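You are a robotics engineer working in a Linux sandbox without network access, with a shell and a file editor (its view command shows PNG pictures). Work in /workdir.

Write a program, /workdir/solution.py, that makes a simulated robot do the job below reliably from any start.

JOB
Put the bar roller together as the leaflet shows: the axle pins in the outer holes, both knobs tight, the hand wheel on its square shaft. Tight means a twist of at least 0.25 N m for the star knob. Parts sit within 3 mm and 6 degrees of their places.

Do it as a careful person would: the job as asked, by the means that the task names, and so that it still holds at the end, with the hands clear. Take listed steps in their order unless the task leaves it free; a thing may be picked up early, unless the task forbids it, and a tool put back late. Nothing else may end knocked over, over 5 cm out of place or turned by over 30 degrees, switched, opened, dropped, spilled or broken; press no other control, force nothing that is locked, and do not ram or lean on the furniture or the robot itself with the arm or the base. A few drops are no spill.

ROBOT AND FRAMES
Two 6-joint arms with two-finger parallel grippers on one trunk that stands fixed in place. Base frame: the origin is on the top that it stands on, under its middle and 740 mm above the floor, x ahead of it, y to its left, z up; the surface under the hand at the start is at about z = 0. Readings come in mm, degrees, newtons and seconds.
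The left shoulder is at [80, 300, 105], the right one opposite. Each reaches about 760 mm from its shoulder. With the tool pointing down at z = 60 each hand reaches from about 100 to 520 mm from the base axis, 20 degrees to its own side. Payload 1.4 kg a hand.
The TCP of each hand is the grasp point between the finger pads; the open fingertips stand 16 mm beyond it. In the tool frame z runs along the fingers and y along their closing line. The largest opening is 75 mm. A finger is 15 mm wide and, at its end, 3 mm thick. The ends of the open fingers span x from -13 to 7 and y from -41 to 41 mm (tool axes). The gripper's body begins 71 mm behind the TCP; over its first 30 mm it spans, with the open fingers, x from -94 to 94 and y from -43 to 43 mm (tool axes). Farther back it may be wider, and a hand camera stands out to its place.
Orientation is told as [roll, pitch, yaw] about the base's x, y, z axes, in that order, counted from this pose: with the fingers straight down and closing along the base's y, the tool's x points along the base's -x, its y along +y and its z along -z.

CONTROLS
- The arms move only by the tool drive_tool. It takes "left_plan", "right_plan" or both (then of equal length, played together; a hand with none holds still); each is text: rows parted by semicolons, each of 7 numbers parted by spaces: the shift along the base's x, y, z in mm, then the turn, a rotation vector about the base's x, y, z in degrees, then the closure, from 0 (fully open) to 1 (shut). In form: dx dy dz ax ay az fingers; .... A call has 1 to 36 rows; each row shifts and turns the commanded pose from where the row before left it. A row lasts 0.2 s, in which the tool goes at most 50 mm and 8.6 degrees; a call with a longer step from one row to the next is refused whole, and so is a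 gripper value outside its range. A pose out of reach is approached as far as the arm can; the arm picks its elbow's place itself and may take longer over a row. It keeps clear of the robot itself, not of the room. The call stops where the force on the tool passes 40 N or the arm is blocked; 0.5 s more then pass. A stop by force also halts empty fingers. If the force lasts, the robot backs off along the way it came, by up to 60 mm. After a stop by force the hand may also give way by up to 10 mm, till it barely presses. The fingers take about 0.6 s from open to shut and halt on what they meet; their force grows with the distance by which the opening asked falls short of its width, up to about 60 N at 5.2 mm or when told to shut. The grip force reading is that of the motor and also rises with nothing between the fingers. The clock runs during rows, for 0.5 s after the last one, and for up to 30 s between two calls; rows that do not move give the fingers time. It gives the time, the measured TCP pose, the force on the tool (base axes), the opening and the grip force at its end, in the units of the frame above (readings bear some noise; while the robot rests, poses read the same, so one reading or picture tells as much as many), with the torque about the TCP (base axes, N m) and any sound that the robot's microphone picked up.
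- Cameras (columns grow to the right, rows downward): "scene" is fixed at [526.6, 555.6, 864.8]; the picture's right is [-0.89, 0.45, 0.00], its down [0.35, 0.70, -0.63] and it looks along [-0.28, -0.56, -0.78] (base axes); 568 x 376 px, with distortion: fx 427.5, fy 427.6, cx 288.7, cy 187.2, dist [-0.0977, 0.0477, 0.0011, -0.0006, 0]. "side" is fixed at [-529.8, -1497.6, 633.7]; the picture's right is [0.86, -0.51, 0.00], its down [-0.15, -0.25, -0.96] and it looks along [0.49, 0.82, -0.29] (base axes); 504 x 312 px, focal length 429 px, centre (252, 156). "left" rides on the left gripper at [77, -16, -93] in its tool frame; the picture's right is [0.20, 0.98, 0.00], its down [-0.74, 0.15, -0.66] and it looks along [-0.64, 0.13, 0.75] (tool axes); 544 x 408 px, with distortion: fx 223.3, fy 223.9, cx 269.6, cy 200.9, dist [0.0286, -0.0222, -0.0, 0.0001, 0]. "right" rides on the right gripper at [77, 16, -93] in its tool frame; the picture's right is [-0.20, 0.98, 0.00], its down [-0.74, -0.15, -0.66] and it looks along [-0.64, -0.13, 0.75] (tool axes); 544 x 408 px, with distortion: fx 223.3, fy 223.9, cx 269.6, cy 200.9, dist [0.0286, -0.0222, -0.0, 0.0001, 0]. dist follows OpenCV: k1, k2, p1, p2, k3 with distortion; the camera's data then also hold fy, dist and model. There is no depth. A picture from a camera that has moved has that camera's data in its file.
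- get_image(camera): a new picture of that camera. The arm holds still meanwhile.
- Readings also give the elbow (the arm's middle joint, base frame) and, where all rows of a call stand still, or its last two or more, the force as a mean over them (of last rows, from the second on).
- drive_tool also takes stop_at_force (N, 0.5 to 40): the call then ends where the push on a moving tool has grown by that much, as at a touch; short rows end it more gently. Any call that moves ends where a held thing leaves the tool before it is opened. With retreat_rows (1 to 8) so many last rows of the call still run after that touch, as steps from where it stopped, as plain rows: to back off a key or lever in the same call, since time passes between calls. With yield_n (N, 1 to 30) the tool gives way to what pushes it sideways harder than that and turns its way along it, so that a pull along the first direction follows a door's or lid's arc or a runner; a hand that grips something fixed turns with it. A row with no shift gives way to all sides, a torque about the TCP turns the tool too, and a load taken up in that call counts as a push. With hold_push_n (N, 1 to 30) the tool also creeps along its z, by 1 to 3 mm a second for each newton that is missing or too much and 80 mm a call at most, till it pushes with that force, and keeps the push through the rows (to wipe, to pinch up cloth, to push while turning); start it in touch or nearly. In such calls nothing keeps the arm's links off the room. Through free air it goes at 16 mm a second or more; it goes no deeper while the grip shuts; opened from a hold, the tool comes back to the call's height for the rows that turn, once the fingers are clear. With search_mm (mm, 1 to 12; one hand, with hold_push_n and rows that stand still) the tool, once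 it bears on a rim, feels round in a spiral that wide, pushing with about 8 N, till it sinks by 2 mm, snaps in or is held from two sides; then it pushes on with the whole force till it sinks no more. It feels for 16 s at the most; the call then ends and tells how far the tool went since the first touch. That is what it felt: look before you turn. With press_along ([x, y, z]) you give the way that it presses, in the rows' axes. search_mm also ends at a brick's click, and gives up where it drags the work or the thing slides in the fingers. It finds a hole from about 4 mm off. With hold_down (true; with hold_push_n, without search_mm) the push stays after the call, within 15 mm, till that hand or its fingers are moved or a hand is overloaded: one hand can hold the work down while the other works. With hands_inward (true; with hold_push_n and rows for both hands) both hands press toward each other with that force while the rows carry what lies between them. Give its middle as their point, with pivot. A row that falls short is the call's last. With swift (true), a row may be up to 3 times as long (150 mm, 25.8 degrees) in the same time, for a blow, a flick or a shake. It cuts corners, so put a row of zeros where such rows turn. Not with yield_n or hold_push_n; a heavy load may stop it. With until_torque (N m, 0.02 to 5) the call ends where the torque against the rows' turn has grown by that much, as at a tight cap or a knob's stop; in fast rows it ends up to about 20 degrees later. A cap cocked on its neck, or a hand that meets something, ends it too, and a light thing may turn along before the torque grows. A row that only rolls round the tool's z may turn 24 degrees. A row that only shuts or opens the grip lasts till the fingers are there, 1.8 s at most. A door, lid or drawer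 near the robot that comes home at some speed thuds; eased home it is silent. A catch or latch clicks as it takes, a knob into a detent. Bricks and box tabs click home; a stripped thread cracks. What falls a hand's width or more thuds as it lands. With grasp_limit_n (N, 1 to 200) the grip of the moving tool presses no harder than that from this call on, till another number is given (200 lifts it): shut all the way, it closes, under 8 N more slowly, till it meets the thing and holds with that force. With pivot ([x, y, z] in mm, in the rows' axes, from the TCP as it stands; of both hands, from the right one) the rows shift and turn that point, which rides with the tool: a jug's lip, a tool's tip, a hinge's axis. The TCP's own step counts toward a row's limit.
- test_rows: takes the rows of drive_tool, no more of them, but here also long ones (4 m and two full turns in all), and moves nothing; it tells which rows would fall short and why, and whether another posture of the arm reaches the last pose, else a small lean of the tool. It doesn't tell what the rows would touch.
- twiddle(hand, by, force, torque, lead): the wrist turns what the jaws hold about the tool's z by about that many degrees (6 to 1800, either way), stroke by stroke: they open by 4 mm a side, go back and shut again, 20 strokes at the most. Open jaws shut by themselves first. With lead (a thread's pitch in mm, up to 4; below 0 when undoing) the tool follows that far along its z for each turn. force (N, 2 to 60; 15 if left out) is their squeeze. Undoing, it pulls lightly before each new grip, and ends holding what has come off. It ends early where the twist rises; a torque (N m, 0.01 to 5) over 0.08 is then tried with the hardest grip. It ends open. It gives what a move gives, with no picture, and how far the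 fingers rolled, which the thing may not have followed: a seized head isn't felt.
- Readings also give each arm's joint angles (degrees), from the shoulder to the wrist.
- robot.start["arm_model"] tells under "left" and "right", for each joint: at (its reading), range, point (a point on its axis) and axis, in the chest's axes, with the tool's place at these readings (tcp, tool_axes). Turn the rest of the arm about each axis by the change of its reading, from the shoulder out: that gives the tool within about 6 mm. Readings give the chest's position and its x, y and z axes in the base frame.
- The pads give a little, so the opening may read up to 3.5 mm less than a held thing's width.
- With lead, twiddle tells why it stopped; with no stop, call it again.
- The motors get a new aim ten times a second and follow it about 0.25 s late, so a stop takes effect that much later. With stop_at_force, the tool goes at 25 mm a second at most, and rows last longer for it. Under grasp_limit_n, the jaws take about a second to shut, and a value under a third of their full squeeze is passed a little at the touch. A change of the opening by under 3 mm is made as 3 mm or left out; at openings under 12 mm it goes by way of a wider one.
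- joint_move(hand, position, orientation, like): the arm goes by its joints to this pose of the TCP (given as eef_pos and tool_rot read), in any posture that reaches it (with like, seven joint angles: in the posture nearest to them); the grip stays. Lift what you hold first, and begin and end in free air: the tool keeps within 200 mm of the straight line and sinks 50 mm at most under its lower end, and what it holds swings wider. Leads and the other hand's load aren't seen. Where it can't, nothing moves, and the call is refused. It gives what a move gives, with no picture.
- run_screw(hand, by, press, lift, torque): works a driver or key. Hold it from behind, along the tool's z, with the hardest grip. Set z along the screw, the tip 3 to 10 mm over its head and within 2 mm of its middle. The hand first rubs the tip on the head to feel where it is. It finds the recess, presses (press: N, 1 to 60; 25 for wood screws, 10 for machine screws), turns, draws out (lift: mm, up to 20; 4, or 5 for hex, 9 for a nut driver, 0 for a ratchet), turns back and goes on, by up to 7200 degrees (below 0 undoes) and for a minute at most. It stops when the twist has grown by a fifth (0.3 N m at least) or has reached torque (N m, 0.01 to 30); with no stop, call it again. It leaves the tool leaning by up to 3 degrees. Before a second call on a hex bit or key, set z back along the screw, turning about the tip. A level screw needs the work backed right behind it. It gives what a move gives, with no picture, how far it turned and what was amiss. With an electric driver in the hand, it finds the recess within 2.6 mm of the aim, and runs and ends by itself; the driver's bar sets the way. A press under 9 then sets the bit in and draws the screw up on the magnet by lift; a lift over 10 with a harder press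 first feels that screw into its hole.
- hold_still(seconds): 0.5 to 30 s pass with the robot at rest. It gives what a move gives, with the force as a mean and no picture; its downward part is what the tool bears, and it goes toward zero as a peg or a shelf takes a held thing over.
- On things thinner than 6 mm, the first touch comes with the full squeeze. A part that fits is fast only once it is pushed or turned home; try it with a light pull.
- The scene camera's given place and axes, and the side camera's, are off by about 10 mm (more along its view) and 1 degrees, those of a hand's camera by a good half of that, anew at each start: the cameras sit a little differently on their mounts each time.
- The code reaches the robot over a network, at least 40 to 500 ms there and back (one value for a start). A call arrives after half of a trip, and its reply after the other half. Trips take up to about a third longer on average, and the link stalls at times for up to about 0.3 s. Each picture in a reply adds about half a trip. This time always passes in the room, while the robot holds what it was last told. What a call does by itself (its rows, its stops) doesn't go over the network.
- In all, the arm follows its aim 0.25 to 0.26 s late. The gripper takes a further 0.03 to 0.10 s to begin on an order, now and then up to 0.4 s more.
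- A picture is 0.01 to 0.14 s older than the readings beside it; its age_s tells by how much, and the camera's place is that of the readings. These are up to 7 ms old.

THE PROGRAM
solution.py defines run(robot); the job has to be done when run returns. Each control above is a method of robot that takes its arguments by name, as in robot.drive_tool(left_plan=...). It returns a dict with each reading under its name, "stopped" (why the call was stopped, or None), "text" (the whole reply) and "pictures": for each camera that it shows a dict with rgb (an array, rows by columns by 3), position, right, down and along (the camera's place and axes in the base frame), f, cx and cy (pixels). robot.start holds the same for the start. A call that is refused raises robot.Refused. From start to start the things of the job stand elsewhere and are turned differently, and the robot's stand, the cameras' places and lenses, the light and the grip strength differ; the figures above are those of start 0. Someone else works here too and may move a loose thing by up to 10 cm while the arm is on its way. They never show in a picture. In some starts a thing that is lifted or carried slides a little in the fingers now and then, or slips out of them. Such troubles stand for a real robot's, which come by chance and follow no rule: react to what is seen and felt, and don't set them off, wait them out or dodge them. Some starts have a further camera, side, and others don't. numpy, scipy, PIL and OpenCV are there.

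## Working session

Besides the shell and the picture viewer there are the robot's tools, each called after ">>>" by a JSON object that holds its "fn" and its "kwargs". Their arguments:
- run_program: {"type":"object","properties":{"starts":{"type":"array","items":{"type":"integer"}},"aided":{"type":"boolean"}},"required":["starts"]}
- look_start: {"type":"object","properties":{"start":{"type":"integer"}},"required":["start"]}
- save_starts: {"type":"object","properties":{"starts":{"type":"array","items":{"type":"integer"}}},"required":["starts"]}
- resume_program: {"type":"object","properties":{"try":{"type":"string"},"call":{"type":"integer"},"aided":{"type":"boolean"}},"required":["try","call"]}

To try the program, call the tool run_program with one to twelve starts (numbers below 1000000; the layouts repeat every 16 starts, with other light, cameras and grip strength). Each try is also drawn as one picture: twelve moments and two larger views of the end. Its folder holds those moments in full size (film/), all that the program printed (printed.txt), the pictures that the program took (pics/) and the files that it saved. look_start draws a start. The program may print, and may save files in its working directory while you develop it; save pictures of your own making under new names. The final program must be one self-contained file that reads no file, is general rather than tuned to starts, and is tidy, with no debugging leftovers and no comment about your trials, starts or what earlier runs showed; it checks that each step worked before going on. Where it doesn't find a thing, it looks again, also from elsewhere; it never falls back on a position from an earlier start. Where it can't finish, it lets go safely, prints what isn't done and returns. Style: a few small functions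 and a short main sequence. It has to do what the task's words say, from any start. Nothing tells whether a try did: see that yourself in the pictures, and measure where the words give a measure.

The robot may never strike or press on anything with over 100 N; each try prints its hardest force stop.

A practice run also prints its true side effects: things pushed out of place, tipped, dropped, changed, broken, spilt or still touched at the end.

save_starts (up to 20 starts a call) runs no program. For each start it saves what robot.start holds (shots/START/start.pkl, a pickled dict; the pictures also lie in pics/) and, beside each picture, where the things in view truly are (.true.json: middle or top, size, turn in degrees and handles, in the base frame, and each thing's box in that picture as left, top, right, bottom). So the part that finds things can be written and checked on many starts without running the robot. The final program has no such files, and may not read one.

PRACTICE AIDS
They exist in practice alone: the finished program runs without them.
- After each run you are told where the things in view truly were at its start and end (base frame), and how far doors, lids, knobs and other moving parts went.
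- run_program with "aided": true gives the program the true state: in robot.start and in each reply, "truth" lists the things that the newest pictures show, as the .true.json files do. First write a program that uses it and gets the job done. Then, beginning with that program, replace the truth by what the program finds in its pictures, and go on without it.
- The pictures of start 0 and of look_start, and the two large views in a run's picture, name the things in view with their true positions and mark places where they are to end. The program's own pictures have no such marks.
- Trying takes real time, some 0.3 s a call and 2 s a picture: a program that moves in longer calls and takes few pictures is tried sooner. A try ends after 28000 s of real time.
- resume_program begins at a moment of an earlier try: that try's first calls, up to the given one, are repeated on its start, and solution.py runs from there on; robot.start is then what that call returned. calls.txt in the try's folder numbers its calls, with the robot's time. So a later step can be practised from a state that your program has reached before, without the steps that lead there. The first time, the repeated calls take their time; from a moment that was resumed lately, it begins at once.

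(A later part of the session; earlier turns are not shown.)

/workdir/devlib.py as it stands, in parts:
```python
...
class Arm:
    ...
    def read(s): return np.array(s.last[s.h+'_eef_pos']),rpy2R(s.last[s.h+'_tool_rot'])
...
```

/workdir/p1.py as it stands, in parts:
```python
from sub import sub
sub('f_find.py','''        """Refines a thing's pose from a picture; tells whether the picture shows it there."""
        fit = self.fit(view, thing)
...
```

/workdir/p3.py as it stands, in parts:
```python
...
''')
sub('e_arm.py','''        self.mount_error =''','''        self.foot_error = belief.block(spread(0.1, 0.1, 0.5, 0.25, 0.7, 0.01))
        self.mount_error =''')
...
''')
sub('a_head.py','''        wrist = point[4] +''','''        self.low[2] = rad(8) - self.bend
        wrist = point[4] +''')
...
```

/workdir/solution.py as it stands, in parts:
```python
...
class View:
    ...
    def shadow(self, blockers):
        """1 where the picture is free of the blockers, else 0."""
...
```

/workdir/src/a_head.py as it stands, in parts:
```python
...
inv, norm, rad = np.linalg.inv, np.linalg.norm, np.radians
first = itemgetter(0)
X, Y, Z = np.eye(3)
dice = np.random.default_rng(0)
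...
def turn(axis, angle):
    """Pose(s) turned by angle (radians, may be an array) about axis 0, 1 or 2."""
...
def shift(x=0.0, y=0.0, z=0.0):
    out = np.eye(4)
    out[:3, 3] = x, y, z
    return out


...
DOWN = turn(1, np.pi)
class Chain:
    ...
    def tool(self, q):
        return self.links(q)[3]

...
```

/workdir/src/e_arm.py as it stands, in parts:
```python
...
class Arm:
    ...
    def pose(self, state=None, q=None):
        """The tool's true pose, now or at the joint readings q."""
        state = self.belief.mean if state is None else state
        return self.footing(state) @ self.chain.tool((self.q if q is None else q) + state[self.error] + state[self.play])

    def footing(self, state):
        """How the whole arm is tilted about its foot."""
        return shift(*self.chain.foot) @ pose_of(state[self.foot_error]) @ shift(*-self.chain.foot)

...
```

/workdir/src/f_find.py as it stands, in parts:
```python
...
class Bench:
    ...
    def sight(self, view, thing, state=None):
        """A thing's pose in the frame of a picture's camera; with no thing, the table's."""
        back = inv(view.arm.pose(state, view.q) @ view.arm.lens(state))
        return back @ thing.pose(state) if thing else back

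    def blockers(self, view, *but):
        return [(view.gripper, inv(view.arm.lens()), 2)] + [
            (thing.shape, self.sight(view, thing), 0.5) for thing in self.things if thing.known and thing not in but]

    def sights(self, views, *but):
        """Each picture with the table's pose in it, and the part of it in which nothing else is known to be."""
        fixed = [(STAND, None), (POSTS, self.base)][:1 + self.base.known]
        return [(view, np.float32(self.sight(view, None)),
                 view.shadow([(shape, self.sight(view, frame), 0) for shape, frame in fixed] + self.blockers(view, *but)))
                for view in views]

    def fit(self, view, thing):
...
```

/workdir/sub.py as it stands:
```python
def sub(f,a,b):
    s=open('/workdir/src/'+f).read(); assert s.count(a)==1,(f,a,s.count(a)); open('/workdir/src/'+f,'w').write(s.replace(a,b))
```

```bash
cd /workdir && cat src/g_room.py src/h_plan.py src/z_main.py
```

```text
# ---------------------------------------------------------------- keeping clear

CORNER, EXTENT, TILE = np.array([-160, -680]), np.array([900, 1200]), 1.5
WRIST = np.array([(0, 0, -45), (0, 0, 0), (45, 0, 0), (35, 0, 45), (0, 0, 74)])
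LINK = np.outer(np.arange(0, 260, 42), Z)


def heights(solids, grow):
    """A map of the highest point over each tile, of the table and these solids grown by so much."""
    top = np.full((EXTENT / TILE).astype(int), np.float32(grow))
    top[[0, -1]] = top[:, [0, -1]] = 9999
    for pose, corners, planes in solids:
        corners, planes = carry(pose, corners)[:, :2] - CORNER, planes @ inv(pose)
        low, high = (np.clip(edge / TILE, 0, top.shape).astype(int)
                     for edge in (corners.min(0) - grow, corners.max(0) + grow + TILE))
        x, y = (CORNER[k] + TILE * (np.arange(low[k], high[k]) + 0.5) for k in (0, 1))
        ceiling, floor = np.inf, -np.inf
        for a, b, c, d in planes:
            z = (grow - d - a * x[:, None] - b * y) / (max(c, 1e-4) if c > -1e-4 else c)
            ceiling, floor = (np.minimum(ceiling, z), floor) if c > -1e-4 else (ceiling, np.maximum(floor, z))
        patch = top[low[0]:high[0], low[1]:high[1]]
        np.maximum(patch, np.where(ceiling > floor, ceiling, 0), out=patch)
    return top


def limbs(arm, q):
    """Middles of the balls, 40 mm in radius, that hold the upper arm, the forearm with the wrist, and the hand."""
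    upper, fore, wrist, tool = arm.chain.links(q + arm.belief.mean[arm.error])
    hand = carry(tool, [(x, y, -85) for x in (-75, -20, 35, 85) for y in (-35, 35)] + [(0, 0, -20)])
    return carry(upper, LINK), np.concatenate([carry(fore, LINK), carry(wrist, WRIST)], -2), hand


def self_gap(arm, q, points):
    """For each posture, how far these points of the tool keep from the arm's own upper arm and foot."""
    upper, _, _, tool = arm.chain.links(q + arm.belief.mean[arm.error])
    high, low = carry(inv(upper) @ tool, points), carry(tool, points) - arm.chain.foot * [1, 1, 0]
    beyond = lambda p, start, end: norm(p - np.clip(p, start, end), axis=-1)
    return np.minimum(beyond(high, (4, 0, 0), (4, 0, 264)) - np.interp(high[..., 2], (20, 60), (35, 21)),
                      beyond(low, (-36, -100, 0), (36, 100, 60))).min(-1)


def hand_skin(arm, opening):
    """Points on the ends of the fingers, and on the rest of the hand."""
    skin = gripper_shape(round(opening)).skin
    camera = CAMERA.skin * [1, np.sign(arm.mount[1, 3]), 1]
    return skin[skin[:, 2] > -30], np.r_[skin[skin[:, 2] <= -30], camera][::2]


class Room:
    """What one arm has to keep clear of, as things stand now."""

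    def __init__(self, bench, arm, without=None, to_come=()):
        self.arm, self.leeway, self.maps = arm, bench.leeway, {}
        other = next(a for a in bench.arms if a is not arm)
        self.other = KDTree(np.concatenate(limbs(other, other.q)))
        things = [(t.shape, t.pose()) for t in bench.things if t.known and t not in (without, arm.load)]
        self.solids = [(pose, corners, planes) for shape, pose in [(STAND, np.eye(4)), *things, *to_come]
                       for corners, planes, _ in shape.solids]

    def above(self, points, grow):
        """Whether each set of points keeps this far from the things."""
        if grow not in self.maps:
            self.maps[grow] = heights(self.solids, grow)
        tiles = np.clip((points[..., :2] - CORNER) / TILE, 0, np.array(self.maps[grow].shape) - 1).astype(int)
        return (points[..., 2] > self.maps[grow][tiles[..., 0], tiles[..., 1]]).all(-1)

    def free(self, q, opening, near, far, load=np.zeros((0, 3))):
        """For each posture, whether the fingers and the load keep near mm clear, and the rest far mm."""
        good = self.arm.chain.margin(q) > 3
        q, tool = q[good], self.arm.pose(q=q[good])
        tips, body = hand_skin(self.arm, opening)
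        tips, (_, fore, hand) = np.r_[tips, load], limbs(self.arm, q)
        good[good] = (self.above(carry(tool, tips), near - self.leeway / 4)
                      & self.above(carry(tool, body), far - self.leeway) & self.above(fore, 48)
                      & (self.other.query(np.concatenate([fore, hand], 1))[0].min(1, initial=999) > 98 + far)
                      & (self_gap(self.arm, q, np.r_[tips, body]) > far - 4))
        return good

    def route(self, goal):
        """Postures through which the arm reaches the goal well clear of everything."""
        arm, rise = self.arm, rad([0, -1, 0, 0.3, 0, 0])
        load = carry(inv(arm.pose()) @ arm.load.pose(), arm.load.shape.skin) if arm.load else np.zeros((0, 3))
        raised = lambda q, by: np.minimum(q + by * rise, arm.chain.high - rad(4))
        folded = lambda q: np.r_[q[0], PARK[1:5], q[5]]
        lifts = sorted(product((0, 6, 14, 26), repeat=2), key=sum)
        routes = [[raised(arm.q, a), raised(goal, b), goal] for a, b in lifts]
        routes += [[raised(arm.q, a), folded(arm.q), folded(goal), raised(goal, a), goal] for a in (0, 14)]
        for a, b in lifts[:10] * 6:
            between = arm.q + dice.random(6) * (goal - arm.q) + rad([10, 6, 12, 6, 0, 0]) * dice.normal(size=6)
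            routes.append([raised(arm.q, a), raised(between, 15), raised(goal, b), goal])
        for near, far in ((16, 26), (7, 12), (2.5, 7)):
            for route in routes:
                path = np.concatenate([np.linspace(a, b, int(np.degrees(norm(b - a)) / 1.5) + 2)
                                       for a, b in zip([arm.q, *route], route)])
                tool = arm.pose(q=path)[:, :3, 3]
                ends = np.minimum(norm(tool - tool[0], axis=1), norm(tool - tool[-1], axis=1)) < 25
                if self.free(path[~ends], arm.opening, near, far, load).all() \
                        and (near < 5 or self.free(path[ends], arm.opening, 2.5, 7, load).all()):
                    return route
        raise Trouble("no clear way for the arm")


PARK = rad([0, -30, 110, 80, 90, 0])


def travel(bench, arm, goal):
    """Takes an arm through free air to a posture."""
    arm.goal = goal
    route = Room(bench, arm).route(goal)
    route = [b + arm.sag for a, b in zip([arm.q, *route], route) if norm(b - a) > 1e-6]
    if route:
        arm.drive(route, rest=1)
    arm.hover = arm.pose(q=goal)[2, 3]


def park(bench, arm):
    arm.back_off()
    travel(bench, arm, PARK)
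    arm.rebase()
    arm.task = None


# ---------------------------------------------------------------- choosing a grasp

# How high on the base a part belongs, how far above that it first meets anything, the turns it may have there,
# and how it is held: the grasp point on the part and in the tool frame, the width, and the turns of the fingers.
Job = namedtuple("Job", "height stroke turns point pad width holds")
ROUND = range(0, 360, 15)
JOBS = {
    "pin": Job(12, 16, ROUND, 56 * Z, 0 * Z, 12, ROUND),
    "idle roller": Job(28, 52, ROUND, 19.5 * Z, 0 * Z, 44, ROUND),
    "drive roller": Job(13, 15, ROUND, 68 * Z, 0 * Z, 15, ROUND),
    "cover": Job(60, 54, [0], 15 * X + 27 * Z, 0 * Z, 41, (0, 180)),
    "knob": Job(68, 7.6, ROUND, 20 * Z, 0 * Z, 35, range(18, 360, 36)),
    "wheel": Job(94, 20, range(0, 360, 90), 16 * Z, 11 * Z - 3 * X, 28, range(45, 360, 90)),
}
Plan = namedtuple("Plan", "cost part arm grasp seat stroke")
SPARE, RELEASE, SWEEP = 16, 9, 120
AWKWARD, DETOUR = 4, 1.5


def strain(room, tools, rise, opening):
    """How awkward each tool pose is, to come down to from so much higher; inf where it cannot be."""
    arm = room.arm
    q, high = arm.joints(tools), arm.joints(shift(z=rise) @ tools)
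    good = room.free(q, opening, 2.5, 7)
    good[good] = room.free(high[good], opening, 7, 10)
    q, high, cost = q[good], high[good], np.full(len(tools), np.inf)
    lever = norm((carry(arm.chain.links(q)[2], WRIST[-1:])[:, 0] - tools[good, :3, 3])[:, :2], axis=1)
    margin = np.minimum(arm.chain.margin(q), arm.chain.margin(high))
    gap = np.minimum(*(self_gap(arm, at, np.concatenate(hand_skin(arm, opening))) for at in (q, high)))
    cost[good] = (3 * np.exp(-gap / 12) + 6 * np.exp(-(high[:, 2] + arm.chain.bend) / rad(15)) + lever / 80
                  + np.clip(1 - margin / 10, 0, 1) + np.abs(q[:, 5]) / 5 + np.abs(q[:, 1]) / 3
                  + 0.7 * ~room.free(q, opening, 2.5, 12) + 0.5 * ~room.free(q, opening, 2.5, 26)
                  + sum(1.5 * np.exp(-norm(q - posture, axis=1) / rad(25)) for posture in arm.mishaps))
    return cost


def rise_over(part, pose, grasp, stroke=0):
    """How far the tool has to rise for the fingers to be well above a part, and the part out of its seat."""
    return max(carry(pose, part.shape.skin)[:, 2].max() + 28 - (pose @ grasp)[2, 3], 35, stroke + 15)


def grasps_of(part, pose, holds, tilt, cant):
    """Tool poses in the part's frame, raised a little where the fingers would touch what it rests on."""
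    job = JOBS[part.kind]
    grasps = shift(*job.point) @ turn(2, rad(holds)) @ turn(1, -rad(tilt)) @ DOWN @ turn(0, rad(cant)) @ shift(*-job.pad)
    ends = [(x, y * (job.width + SPARE + 5) / 2, 14.7) for x in (-6, 6) for y in (-1, 1)]
    lift = np.clip(carry(pose, part.shape.skin)[:, 2].min() + 3.5 - carry(pose @ grasps, ends)[..., 2].min(1), 0, 13.5)
    grasps[:, :3, 3] += np.outer(lift, pose[2, :3])
    return grasps


def picks(rooms, part, pose, any_way=False):
    """Ways to take hold of a part at a pose, the best first: the cost, the room without the part, the grasp.

    rooms holds, for each arm, its room with the part and without it. A knob that is only to be
    moved may be taken any way: at any turn, and with the fingers canted.
    """
    job, found = JOBS[part.kind], []
    holds, cants = (range(0, 360, 5), (0, -8, 8)) if any_way else (job.holds, [0])
    tilts = range(-40, 46, 5) if lean_of(pose) < 20 else range(-105, 106, 5)
    for (full, empty), tilt, cant in product(rooms, tilts, cants):
        grasps = grasps_of(part, pose, holds, tilt, cant)
        costs = strain(full, pose @ grasps, rise_over(part, pose, grasps[0]), job.width + SPARE) + abs(cant) / 10
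        found += [(costs[k], empty, grasps[k]) for k in np.argsort(costs)[:4] if costs[k] < np.inf]
    return sorted(found, key=first)


def ways(part, holds, seats, stroke):
    """Plans to take a part by one of these picks to one of the seats, the best first."""
    plans = []
    for cost, room, grasp in holds:
        if cost > min([plan.cost + 1 for plan in plans], default=np.inf):
            break
        costs = strain(room, seats @ grasp, rise_over(part, seats[0], grasp, stroke), JOBS[part.kind].width + RELEASE)
        if part.kind == "knob" and stroke:
            costs = np.mean([np.roll(costs, n) for n in range(SWEEP // ROUND.step + 1)], 0)
        plans += [Plan(cost + 1.5 * costs[n], part, room.arm, grasp, seats[n], stroke)
                  for n in np.argsort(costs)[:2] if costs[n] < np.inf]
    return sorted(plans, key=first)


def permitted(plan):
    """Whether the robot would carry out a plan."""
    part, pose, grasp = plan.part, plan.part.pose(), plan.grasp
    sweep = turn(2, -rad(range(0, SWEEP + 1 if part.kind == "knob" and plan.stroke else 1, 30)))
    taking = np.array([shift(z=rise_over(part, pose, grasp)) @ pose, pose])
    setting = np.r_[[shift(z=rise_over(part, plan.seat, grasp, plan.stroke)) @ plan.seat], plan.seat @ sweep]
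    plan.arm.grip(JOBS[part.kind].width + SPARE)
    return plan.arm.permits(taking @ grasp) and plan.arm.permits(setting @ grasp)


def first_permitted(plans):
    return next(filter(permitted, plans), None)


def free_spots(room, part, lying):
    """Poses in which a part could rest on the table, upright or lying, the handiest first."""
    job = JOBS[part.kind]
    places = [shift(x, y) for x in range(170, 460, 40) for y in range(-460, 341, 40)]
    rests = turn(2, rad(range(0, 360, 30 if len(job.turns) == 1 else 360))) @ shift(-job.point[0])
    if lying:
        rests = np.r_[rests, turn(2, rad(range(0, 360, 45))) @ RESTS[part.kind][-1][0][0]]
    spots = (np.array(places)[:, None] @ rests).reshape(-1, 4, 4)
    spots = spots[room.above(carry(spots, part.shape.skin) + 27 * Z, 26)]
    reach = np.hypot(spots[:, 0, 3] - 60, np.abs(spots[:, 1, 3]) - 300)
    return spots[np.argsort(np.abs(reach - 290) + np.abs(spots[:, 1, 3]) / 4 + 150 * dice.random(len(spots)))]


def rooms_of(bench, part, to_come=()):
    return [(Room(bench, arm, None, to_come), Room(bench, arm, part, to_come)) for arm in bench.arms]


def choose(bench, parts, seats, to_come=()):
    """Plans to take one of the parts to one of the seats or, if that is awkward, to a better spot first.

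    to_come lists shapes, with their poses, that will stand in the way by the time the part is set in.
    """
    rooms, stroke = {part: rooms_of(bench, part, to_come) for part in parts}, JOBS[parts[0].kind].stroke
    direct = [plan for part in parts for plan in ways(part, picks(rooms[part], part, part.pose()), seats, stroke)]
    best = first_permitted(sorted(direct, key=first))
    cost = best.cost if best else np.inf
    for part in parts if cost > AWKWARD else ():
        now = picks(rooms_of(bench, part), part, part.pose(), part.kind == "knob")
        later = [(empty, empty) for _, empty in rooms[part]]
        for n, spot in enumerate(free_spots(later[0][0], part, lean_of(part.pose()) > 60)[:400] if now else ()):
            if cost < AWKWARD + n / 16:
                break
            onward = [plan.cost + DETOUR for plan in ways(part, picks(later, part, spot), seats, stroke)]
            if onward and onward[0] < cost:
                relay = first_permitted(ways(part, now, spot @ turn(2, rad(JOBS[part.kind].turns)), 0))
                if relay and onward[0] + relay.cost / 4 < cost:
                    best, cost = relay, onward[0] + relay.cost / 4
    return best


def let_go(bench):
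    """Leaves the hands empty and clear; with no way to a free spot, sets a held part down where it is."""
    with suppress(Trouble):
        return stand_down(bench)
    for arm in bench.arms:
        if arm.load:
            with suppress(Trouble):
                arm.glide(shift(z=-arm.load.pose()[2, 3]) @ arm.pose(), learn=False, stop_at_force=15)
            arm.load = None
            arm.grip(arm.opening + RELEASE)
        with suppress(Trouble):
            arm.back_off()


def run(robot):
    bench, to_do = Bench(robot), list(STEPS)
    try:
        persist(bench, make_way)
        while to_do:
            persist(bench, install, *to_do[0])
            to_do.pop(0)
        print("The bar roller is put together.")
    except Trouble as trouble:
        print(f"Giving up, as {trouble}. Not done:", ", ".join(kind for kind, _ in to_do))
        let_go(bench)
```

```bash
cd /workdir && cat src/i_work.py; cat x_dev.py
```

```text
# ---------------------------------------------------------------- looking

SURVEY = rad([(-7, -1, 82, 79, 88, 39), (-11, -11, 82, 79, 84, 80), (1, -19, 99, 81, 85, 77),
              (19, -11, 82, 79, 84, 80), (25, -11, 86, 80, 90, 0), (53, -13, 92, 81, 93, -37),
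              (59, -19, 99, 81, 95, -77), (38, 0, 80, 77, 93, -82), (-5, -12, 88, 80, 90, -75)])
SEATED = spread(0.4, 0.4, 1, 0.5, 1, 3)
HELD, SLID = spread(0.7, 0.6, 1, 0.7, 1, 2), spread(1.5, 0.6, 1.5, 0.7, 1, 2)


def confirmed(bench, thing, views):
    """Whether the pictures show a thing where it is thought to be."""
    verdicts = [bench.measure(view, thing) for view in bench.best_views(thing, views)[:4]]
    return SEEN in verdicts and sum(verdicts) >= 0


def look_round(bench):
    """Pictures of the whole table by both hands, from other places each time."""
    views, bench.surveys = [], bench.surveys + 1
    for arm in bench.arms:
        for q in SURVEY + (bench.surveys > 1) * rad([6, 0, 0, 0, 0, 15]) * dice.uniform(-1, 1, SURVEY.shape):
            arm.drive([q], rest=1)
            views.append(arm.look())
        arm.drive([PARK], rest=1)
        arm.learn_camera(views[-len(SURVEY):])
    return views


def survey(bench):
    """Finds whatever is not where it was known to be; looks a second time if something stays missing."""
    for _ in range(2):
        views = look_round(bench)
        if not bench.base.known and not bench.find(bench.base, views, spread(20, 20, 0.3, 0.1, 0.1, 5)):
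            raise Trouble("the machine's base is not to be seen")
        for thing in bench.things[1:]:
            thing.known = thing.known and (thing.parent is not None or confirmed(bench, thing, views))
        for thing in bench.things[1:]:
            if not thing.known:
                bench.find(thing, views)
        if all(thing.known for thing in bench.things):
            break


def evidence(bench, view, part, *place):
    """Puts a part at a place, and tells how much the picture speaks for that."""
    part.put(*place)
    fit = bench.fit(view, part)
    return fit.evidence if fit else -99


def measure_load(bench, view, arm):
    """Measures the held part, allowing for its having slid or swung in the fingers; tells whether it is seen."""
    part, down, in_hand = arm.load, -arm.pose()[2, :3] * [1, 0, 1], (arm, (0, 0, 0))
    best = max(evidence(bench, view, part, arm.hold, HELD, *in_hand), 5) + 5, arm.hold, HELD
    for drops, swings in ((range(-4, 33, 4), [0]), (range(-4, 21, 4), range(-28, 29, 4))):
        for drop, swing in product(drops, swings):
            hold = shift(*(drop * down)) @ turn(1, rad(swing)) @ arm.hold
            best = max(best, (evidence(bench, view, part, hold, SLID, *in_hand), hold, SLID), key=first)
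        if best[0] > 10:
            break
    part.put(*best[1:], *in_hand)
    verdict = bench.measure(view, part)
    if verdict == SEEN and part.doubt is SLID:
        arm.hold = inv(arm.pose()) @ part.pose()
    return verdict


def review(bench, arm, part):
    """Takes a picture, and measures the machine and the part in it; tells whether the part was seen."""
    view = arm.look()
    for thing in bench.things:
        if thing.parent is bench.base:
            bench.belief.fade(thing.block, 0.9, SEATED)
        if thing is not part and thing.known and (bench.base in (thing, thing.parent) or thing is part.parent):
            bench.measure(view, thing)
    return measure_load(bench, view, arm) if part is arm.load else bench.measure(view, part)


def check(bench, arm, part):
    """Like review, but raises Trouble if two pictures show that the part is not there."""
    if review(bench, arm, part) == ABSENT and review(bench, arm, part) != SEEN:
        if part is not arm.load:
            bench.disbelieve(part)
        raise Trouble(f"the {part.kind} is not where it should be")


def measure_square(bench):
    """Looks closely at the drive roller's square, and returns its turn on the base."""
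    roller, = bench.all("drive roller")
    seat = shift(*DRIVE_HOLE, JOBS[roller.kind].height)
    tools = bench.base.pose() @ seat @ shift(z=125) @ turn(2, rad(ROUND)) @ turn(1, -rad(15)) @ DOWN
    costs = [strain(Room(bench, arm), tools, 5, 75) for arm in bench.arms]
    k, n = np.unravel_index(np.argmin(costs), np.shape(costs))
    arm = bench.arms[k]
    arm.grip(60)
    travel(bench, arm, arm.joints(tools[n]))
    review(bench, arm, roller)
    view, poses = arm.look(), seat @ turn(2, rad(range(0, 90, 6)))
    scores = [evidence(bench, view, roller, pose, SEATED, bench.base) for pose in poses]
    roller.put(poses[np.argmax(scores)], SEATED, bench.base)
    bench.measure(view, roller)
    park(bench, arm)
    return yaw_of(inv(bench.base.pose()) @ roller.pose())


# ---------------------------------------------------------------- handling parts

TWIST, LEAD = 0.5, 1.25 / (2 * np.pi)


def out_of_reach(bench, parts):
    """Has the parts looked for anew and lets the next plan pass closer by things; raises Trouble."""
    bench.leeway = min(bench.leeway + 2, 6)
    for part in parts:
        if not part.home:
            bench.disbelieve(part)
    raise Trouble(f"the {parts[0].kind} cannot be reached")


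def take_hold(arm, part):
    job = JOBS[part.kind]
    arm.grip(0)
    if abs(arm.opening - job.width + 1) > 5:
        raise Trouble(f"the fingers missed the {part.kind}")
    held = inv(arm.pose()) @ part.pose()
    held = turn(0, np.arctan(held[1, 2] / held[2, 2]) if part.kind == "knob" else 0) @ held
    arm.load, arm.hold, arm.width = part, shift(y=-carry(held, job.point)[1]) @ held, arm.opening
    part.put(arm.hold, HELD, arm, (0, 0, 0))


def release(arm, seat, parent, spare=RELEASE):
    """Opens the hand over a seat, which is given in the parent's frame."""
    part = arm.load
    turned = yaw_of(inv(parent.pose() @ seat if parent else seat) @ part.pose())
    part.put(seat @ turn(2, turned), SEATED if parent else ON_TABLE / 4, parent)
    arm.load, arm.sag = None, np.zeros(6)
    arm.drive([arm.q])
    arm.grip(JOBS[part.kind].width + spare)


def pick(bench, plan):
    part, arm = plan.part, plan.arm
    arm.task = part
    grasp = lambda rise: shift(z=rise) @ part.pose() @ plan.grasp
    rise = rise_over(part, part.pose(), plan.grasp, plan.stroke if part.parent is bench.base else 0)
    arm.grip(JOBS[part.kind].width + SPARE)
    travel(bench, arm, arm.joints(grasp(rise)))
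    if not part.parent:
        part.put(part.pose(), ASKEW if part.doubt is ASKEW else ON_TABLE / 2)
    for height in (rise, 0, -2.5 if part.kind == "pin" and lean_of(part.pose()) > 45 else 0):
        check(bench, arm, part)
        arm.settle(grasp(height), within=0.6 + abs(height) / 20)
    take_hold(arm, part)
    review(bench, arm, part)
    arm.back_off()
    check(bench, arm, part)


def height_over(bench, part, seat):
    return (inv(bench.base.pose()) @ part.pose() - seat)[2, 3]


def set_in(bench, arm, seat, stroke, slack):
    """Lowers the held part to within slack of its seat step by step; where it meets a rim, lifts it and aims anew."""
    part, look = arm.load, check if stroke else review
    height = lambda: height_over(bench, part, seat)
    tool = lambda rise: aside @ bench.base.pose() @ shift(z=rise) @ seat @ inv(part.pose()) @ arm.pose()
    foot = lambda: carry(inv(arm.pose()), part.pose()[:3, 3])
    aside, misses = np.eye(4), 0
    travel(bench, arm, arm.joints(tool(rise_over(part, seat, inv(arm.hold), stroke))))
    for rise in (10, 3, 3):
        look(bench, arm, part)
        arm.settle(tool(stroke + rise), foot())
    while height() > 1:
        before = height()
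        arm.glide(tool(max(before - 7, -4)), speed=3, learn=False)
        look(bench, arm, part)
        if before - height() < 1.5:
            if height() < slack:
                break
            misses += 1
            if misses > 16:
                raise Trouble(f"the {part.kind} does not go in")
            aside = shift(*(0.8 * max(misses - 2, 0) ** 0.5 * carry(turn(2, 2.4 * misses), X)))
            rise = height() + 4
            arm.glide(tool(rise), learn=False)
            look(bench, arm, part)
            arm.settle(tool(rise), foot())


def knob_pose(bench, knob, seat, angle, rise=0):
    """The seat's pose at the knob's present height, turned clockwise by so many degrees."""
    return bench.base.pose() @ seat @ shift(z=height_over(bench, knob, seat) + rise) @ turn(2, -rad(angle))


def start_thread(bench, arm, seat, stroke):
    """Sets the held knob on its stud and turns it until a light pull no longer lifts it."""
    knob = arm.load
    for _ in range(4):
        set_in(bench, arm, seat, stroke, stroke + 2.5)
        arm.glide(knob_pose(bench, knob, seat, SWEEP, -2) @ inv(arm.hold), learn=False)
        before = height_over(bench, knob, seat)
        arm.glide(knob_pose(bench, knob, seat, SWEEP, 7) @ inv(arm.hold), learn=False)
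        if height_over(bench, knob, seat) - before < 3:
            return seat @ shift(z=before)
    raise Trouble("the knob does not catch its thread")


def tighten(bench, knob, seats):
    """Turns a knob down stroke by stroke, until the twist holds it still on the cover."""
    plan = first_permitted(ways(knob, picks(rooms_of(bench, knob), knob, knob.pose()), seats, JOBS[knob.kind].stroke))
    if not plan:
        out_of_reach(bench, [knob])
    arm, seat = plan.arm, inv(bench.base.pose()) @ plan.seat
    tool = lambda angle, rise=0: knob_pose(bench, knob, seat, angle, rise) @ plan.grasp
    arm.task = knob
    arm.grip(JOBS[knob.kind].width + SPARE)
    travel(bench, arm, arm.joints(tool(0, 35)))
    check(bench, arm, knob)
    arm.settle(tool(0, 35), within=2)
    for _ in range(30):
        arm.glide(tool(0), learn=False)
        review(bench, arm, knob)
        arm.settle(tool(0), within=1.2)
        take_hold(arm, knob)
        before, height = arm.pose(), height_over(bench, knob, seat)
        stopped = arm.glide(tool(SWEEP), learn=False, until_torque=TWIST)
        turned = abs(yaw_of(arm.pose() @ inv(before)))
        release(arm, seat @ shift(z=max(height - LEAD * turned, 0)), bench.base, SPARE)
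        bench.belief.fade(knob.block, 0, SEATED + spread(0, 0, 0, 0, 0, 15))
        if stopped and turned < rad(15) and height < 3:
            return park(bench, arm)
    raise Trouble("the knob does not get tight")


def put_down(bench, arm, seat, stroke):
    """Sets the held part into a seat on the machine or, with no stroke, on a spot of the table."""
    part, place = arm.load, inv(bench.base.pose()) @ seat
    if not stroke:
        set_in(bench, arm, place, 0, 30)
        release(arm, seat, None)
    else:
        if part.kind == "knob":
            place = start_thread(bench, arm, place, stroke)
        else:
            set_in(bench, arm, place, stroke, 2.5)
        release(arm, place, bench.base)
    review(bench, arm, part)
    arm.back_off()
    check(bench, arm, part)
    park(bench, arm)


def move(bench, plan):
    pick(bench, plan)
    put_down(bench, plan.arm, plan.seat, plan.stroke)


def look_below(bench, arm, part):
    """Looks whether a part that was lost over the machine has sunk straight down on it."""
    last, loose = inv(bench.base.pose()) @ part.pose(), spread(2, 2, 1.5, 2, 2, 4)
    if bench.base.shape.holds(last[:3, 3] * [1, 1, 0] + 5 * Z, 0):
        view, upright = arm.look(), shift(*last[:2, 3]) @ turn(2, yaw_of(last))
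        poses = [shift(z=z) @ upright for z in np.arange(JOBS[part.kind].height, max(last[2, 3], 95) + 6, 3)]
        scores = [evidence(bench, view, part, pose, loose, bench.base) for pose in poses]
        part.put(poses[np.argmax(scores)], loose, bench.base)
        if max(scores) < 10 or bench.measure(view, part) != SEEN:
            part.lose()


def stand_down(bench):
    """Frees both hands safely and parks the arms."""
    for arm in bench.arms:
        part = arm.load
        if arm.task:
            arm.mishaps.append(arm.goal)
            if not arm.task.known:
                look_below(bench, arm, arm.task)
        if part and part.home:
            release(arm, inv(bench.base.pose()) @ part.pose(), bench.base, SPARE)
        elif part:
            arm.back_off()
            room, grasp = Room(bench, arm), inv(arm.hold)
            spots = free_spots(room, part, part.kind in ("pin", "drive roller"))
            spots = (spots[:60, None] @ turn(2, rad(JOBS[part.kind].turns))).reshape(-1, 4, 4)
            put_down(bench, arm, spots[strain(room, spots @ grasp, 50, JOBS[part.kind].width + RELEASE).argmin()], 0)
        elif 2 < arm.opening and arm.closure == 1:
            arm.grip(arm.opening + RELEASE)
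        park(bench, arm)


# ---------------------------------------------------------------- the job

STEPS = [*(("pin", at) for at in PIN_HOLES), *(("idle roller", at) for at in PIN_HOLES), ("drive roller", DRIVE_HOLE),
         ("cover", (0, 0)), *(("knob", at) for at in (*STUDS, STUDS[0])), ("wheel", DRIVE_HOLE)]


def seats_of(bench, kind, at, yaw=0):
    return bench.base.pose() @ shift(*at, JOBS[kind].height) @ turn(2, yaw + rad(JOBS[kind].turns))


def make_way(bench):
    """Finds the things, and moves aside any knob that the half-built machine would shut in."""
    if not bench.surveys:
        for arm in bench.arms:
            arm.rebase()
        survey(bench)
    to_come = [(SHAPES[kind], seats_of(bench, kind, at)[0]) for kind, at in STEPS[:6]]
    for knob in bench.all("knob"):
        if knob.known:
            seats = min((seats_of(bench, "knob", at) for at in STUDS), key=lambda s: norm((s[0] - knob.pose())[:3, 3]))
            plan = choose(bench, [knob], seats, to_come)
            if plan and not plan.stroke:
                move(bench, plan)
    return True


def install(bench, kind, at):
    """Does the next move towards having a part in its place; tells whether it is there."""
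    job, parts = JOBS[kind], [part for part in bench.all(kind) if part.known]
    for part in parts:
        off = (inv(seats_of(bench, kind, at)[0]) @ part.pose())[:3, 3]
        if part.parent is bench.base and norm(off[:2]) < 3 and off[2] < 3 + job.stroke * (kind == "knob"):
            part.home = True
            if kind == "knob":
                tighten(bench, part, seats_of(bench, kind, at))
            return True
    loose = [part for part in parts if not part.home]
    if not loose:
        raise Trouble(f"no {kind} is to be seen")
    plan = choose(bench, loose, seats_of(bench, kind, at, measure_square(bench) if kind == "wheel" else 0))
    if not plan:
        out_of_reach(bench, loose)
    move(bench, plan)
    return False


def persist(bench, step, *arguments):
    """Repeats a step until it reports success, taking a new look at the table after each mishap."""
    shaken, bench.leeway = False, 0
    for _ in range(16):
        try:
            if shaken:
                stand_down(bench)
                survey(bench)
                shaken = False
            if step(bench, *arguments):
                return
        except Trouble as trouble:
            print(trouble)
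            shaken = True
    raise Trouble("it keeps going wrong")
# ---- development harness (not part of the final program)
import pickle, time, traceback, sys, copy
np.set_printoptions(precision=1, suppress=True, linewidth=200)
D6 = np.array([1, 1, 1, 57.3, 57.3, 57.3])
class Dev:
    n = 0; lines = []; fits = []; views = {}; bench = None; t = 0; calls = []; part = None; glides = []
def say(*a):
    Dev.lines.append(f'[{Dev.n} {Dev.t:.0f}s] ' + ' '.join(str(x) for x in a))
class Rec:
    def __init__(s, robot): s._r = robot; s.start = robot.start; s.Refused = robot.Refused
    def __getattr__(s, name):
        f = getattr(s._r, name)
        def call(**kw):
            r = f(**kw); Dev.n += 1; Dev.t = r.get('time', Dev.t)
            odd = [l for l in r['text'].split('\n') if ':' not in l or any(w in l for w in ('reach', 'body', 'stop', 'sound', 'short', 'heard', 'turned', 'roll'))]
            odd = [l for l in odd if not l.startswith('stops so far') and 'allow a turn' not in l]
            if odd and name not in ('get_image', 'test_rows'): say('!!', name, odd)
            Dev.calls.append((Dev.n, name, kw, {k: v for k, v in r.items() if k != 'pictures'}))
            return r
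        return call
def _wrap(owner, name, after, before=None):
    f = getattr(owner, name) if isinstance(owner, type) else owner[name]
    def g(*a, **k):
        if before: before(*a, **k)
        r = f(*a, **k)
        if after: after(r, *a, **k)
        return r
    if isinstance(owner, type): setattr(owner, name, g)
    else: owner[name] = g
def _view(v, arm, picture):
    v.n = Dev.n; Dev.views[v.n] = ({k: x for k, x in picture.items() if k != 'rgb'}, arm.hand, arm.opening, arm.table_tone)
_wrap(Arm, 'view', _view)
NAMES = {'wheel': 'hand wheel', 'cover': 'cover plate', 'block': 'axle block', 'knob': 'star knob', 'pin': 'axle pin'}
def _true(b, t):
    T = [x for x in (Dev.calls[-1][3].get('truth') or []) if x['name'] == NAMES.get(t.kind, t.kind)]
    if not T: return ''
    p = t.pose()[:2, 3]; x = min(T, key=lambda x: norm(p - x['centre'][:2]))
    return 'TRUE %d %d z%d t%d y%d' % (*x['centre'][:2], x['foot_top_z'][0], x['tilt'], x['yaw'])
_wrap(globals(), 'pick', None, lambda b, p, *a: setattr(Dev, 'part', p.part))
def _rel(b, t):
    if t.parent in b.arms: return 'H%s B%s' % (step_of(inv(t.parent.pose()) @ t.pose() @ DOWN) * D6, step_of(inv(b.base.pose()) @ t.pose()) * D6)
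    return ('B%s' % (step_of(inv(b.base.pose()) @ t.pose()) * D6)) if t.parent is b.base else str(step_of(t.pose()) * D6)
_fit0 = Bench.fit
def _fit(b, view, t):
    e = b.sight(view, t); f = _fit0(b, view, t); Dev.last = (e, f); return f
Bench.fit = _fit
def _measure(r, b, view, t, *a, **k):
    e, f = Dev.last
    Dev.fits.append((view.n, t.kind, e, f and f.pose, b.sight(view, t), r, [(o.kind, b.sight(view, o)) for o in b.things if o.known and o is not t], inv(view.arm.lens())))
    if view.n == Dev.n and f and (r < 1 or t.parent in b.arms or (t is not b.base and t.parent is not b.base) or t is Dev.part): say('  ', t.kind, ['NO', '??', 'ok'][r + 1], f and '%.2f/%.1f/%d' % (f.support, f.surprise, f.evidence), _rel(b, t) if t is not b.base else '', _true(b, t))
_wrap(Bench, 'measure', _measure)
_wrap(Bench, 'find', lambda r, b, t, *a, **k: say('find', t.kind, r, t.known and _rel(b, t), _all(t) if b.surveys > 1 else ''))
_search0 = Bench.search
def _search(b, t, v, level, *a):
    r = list(_search0(b, t, v, level, *a))
    if r and (b.surveys > 1 or level): g = max(r, key=first); say('  search', t.kind, level, '%.2f' % g[0], g[1][:3, 3], round(lean_of(g[1])))
    return r
Bench.search = _search
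def _all(t):
    T = {(*x['centre'][:2], x['foot_top_z'][0], x['tilt']) for c in Dev.calls[-40:] for x in c[3].get('truth') or [] if x['name'] == NAMES.get(t.kind, t.kind)}
    return 'TRUE ' + ' | '.join('%d %d z%d t%d' % x for x in sorted(T)[:4])
def _glide0(arm, *a, **k): Dev.q0, Dev.lead0 = arm.q, np.array([arm.sag, arm.drag])
def _glide(r, arm, goal, *a, **k):
    Dev.glides.append((Dev.n, arm.hand, arm.load and arm.load.kind, k.get('learn', 1), r, Dev.q0, arm.joints(goal), arm.aim, arm.q, Dev.lead0))
    say('   glide', (arm.pose() - goal)[:3, 3], (step_of(inv(goal) @ arm.pose()) * D6)[3:], 'F', arm.reply[arm.hand + '_contact_force'], 'L' if k.get('learn', 1) else '')
_wrap(Arm, 'glide', _glide, _glide0)
_wrap(Arm, 'grip', lambda r, arm, o, **k: say('grip', arm.hand, o, '->', arm.opening, arm.reply[arm.hand + '_finger_force']))
_wrap(globals(), 'travel', lambda r, b, arm, goal, *a: say('travel', arm.hand, np.degrees(goal), arm.pose()[:3, 3]))
_wrap(globals(), 'choose', lambda p, *a, **k: p and say('plan', p.part.kind, '%s %.1f tilt %.0f' % (p.arm.hand, p.cost, lean_of(DOWN @ p.grasp)), '' if p.stroke else 'RELAY %s' % (step_of(p.seat) * D6)))
_print = print
def print(*a): say('PRINT', *a); _print(*a)
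def _check(b, *a):
    Dev.bench = b; say('STEP', *a)
    r = b.arms[0].robot
    for arm in b.arms: arm.robot = None; arm.reply = {k: x for k, x in arm.reply.items() if k != 'pictures'}
    state = dict(belief=vars(b.belief), arms=[{k: (b.things.index(x) if k in ('load', 'task') and x else x) for k, x in vars(arm).items() if k not in ('belief', 'chain', 'answers')} for arm in b.arms], chains=[vars(a.chain) for a in b.arms],
                 things=[{k: ((b.things + b.arms).index(x) if k == 'parent' and x else x) for k, x in vars(t).items() if k not in ('belief', 'shape')} for t in b.things])
    pickle.dump(state, open(f'ck{Dev.n}.pkl', 'wb'))
    for arm in b.arms: arm.robot = r
_wrap(globals(), 'persist', None, lambda b, f, *a: _check(b, *a))
_wrap(globals(), 'stand_down', None, lambda b: _check(b, 'TROUBLE'))
_wrap(Arm, 'permits', lambda r, arm, t: r or say('refused', arm.hand, t[1][:3, 3], np.degrees(arm.joints(t[1]))))
def restore(robot):
    import base64, zlib
    st = pickle.loads(zlib.decompress(base64.b64decode(CK[1]))); b = Bench.__new__(Bench); b.belief = Belief()
    b.arms = [Arm.__new__(Arm) for _ in st['arms']]; b.things = [Thing.__new__(Thing) for _ in st['things']]; b.base = b.things[0]; b.surveys = 1; b.leeway = 0; b.failed = defaultdict(list)
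    vars(b.belief).update(st['belief'])
    for a, d, c in zip(b.arms, st['arms'], st['chains']):
        a.answers = {}; vars(a).update(d); a.belief = b.belief; a.robot = robot; a.chain = Chain.__new__(Chain); vars(a.chain).update(c); a.load, a.task = [None if d[k] is None else b.things[d[k]] for k in ('load', 'task')]
    for t, d in zip(b.things, st['things']):
        t.doubt = ON_TABLE; vars(t).update(d); t.belief = b.belief; t.shape = SHAPES[t.kind]; t.parent = None if d['parent'] is None else (b.things + b.arms)[d['parent']]
    Dev.n = CK[0]; Dev.bench = b
    return b
_run = run
def run(robot):
    t0 = time.process_time()
    try: globals().get('experiment', _run)(Rec(robot))
    except BaseException:
        say(traceback.format_exc()); print(traceback.format_exc().strip().split("\n")[-1])
    if Dev.bench: _check(Dev.bench, 'END')
    print('calls', Dev.n, 'sim %.0f s' % Dev.t, 'cpu %.0f s' % (time.process_time() - t0))
    open('log.txt', 'w').write('\n'.join(Dev.lines) + '\n')
    pickle.dump(Dev.glides, open('glides.pkl', 'wb'))
    pickle.dump((Dev.views, Dev.fits, Dev.calls), open('log.pkl', 'wb'))
```

```bash
cd /workdir && python3 - <<'E'
from sub import sub
sub('e_arm.py','''        return self.footing(state) @ self.chain.tool((self.q if q is None else q) + state[self.error] + state[self.play])
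''','''        q = self.q if q is None else q
        return self.footing(state) @ self.chain.tool(q + state[self.error] + state[self.play])
''')
sub('f_find.py','''        return [(view, np.float32(self.sight(view, None)),
                 view.shadow([(shape, self.sight(view, frame), 0) for shape, frame in fixed] + self.blockers(view, *but)))
                for view in views]
''','''        known = lambda view: [(shape, self.sight(view, on), 0) for shape, on in fixed] + self.blockers(view, *but)
        return [(view, np.float32(self.sight(view, None)), view.shadow(known(view))) for view in views]
''')
sub('h_plan.py','''    grasps = shift(*job.point) @ turn(2, rad(holds)) @ turn(1, -rad(tilt)) @ DOWN @ turn(0, rad(cant)) @ shift(*-job.pad)
''','''    slant = turn(1, -rad(tilt)) @ DOWN @ turn(0, rad(cant))
    grasps = shift(*job.point) @ turn(2, rad(holds)) @ slant @ shift(*-job.pad)
''')
sub('a_head.py','X, Y, Z = np.eye(3)','X, _, Z = np.eye(3)')
E
grep -n '\bY\b' src/*.py x_dev.py x_chaos.py; awk 'length>120{print FILENAME": "FNR}' src/*.py; python3 build.py x_dev.py; python3 -c "import ast;ast.parse(open('solution.py').read())"; N=12 timeout 500 python3 t7.py 3 2>&1 | tail -20
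```

```text
3 ba le(0,5,1) wh(9,3,1) co(9,3,1) bl(2,0,1) dr(4,-1,-1) kn(6,-1,1) kn(3,2,0) id(5,-0,0) id(2,2,-0) pi(1,1,1) pi(1,1,1) [ 0.12 -0.78] [-0.2  -0.15] 53s
```

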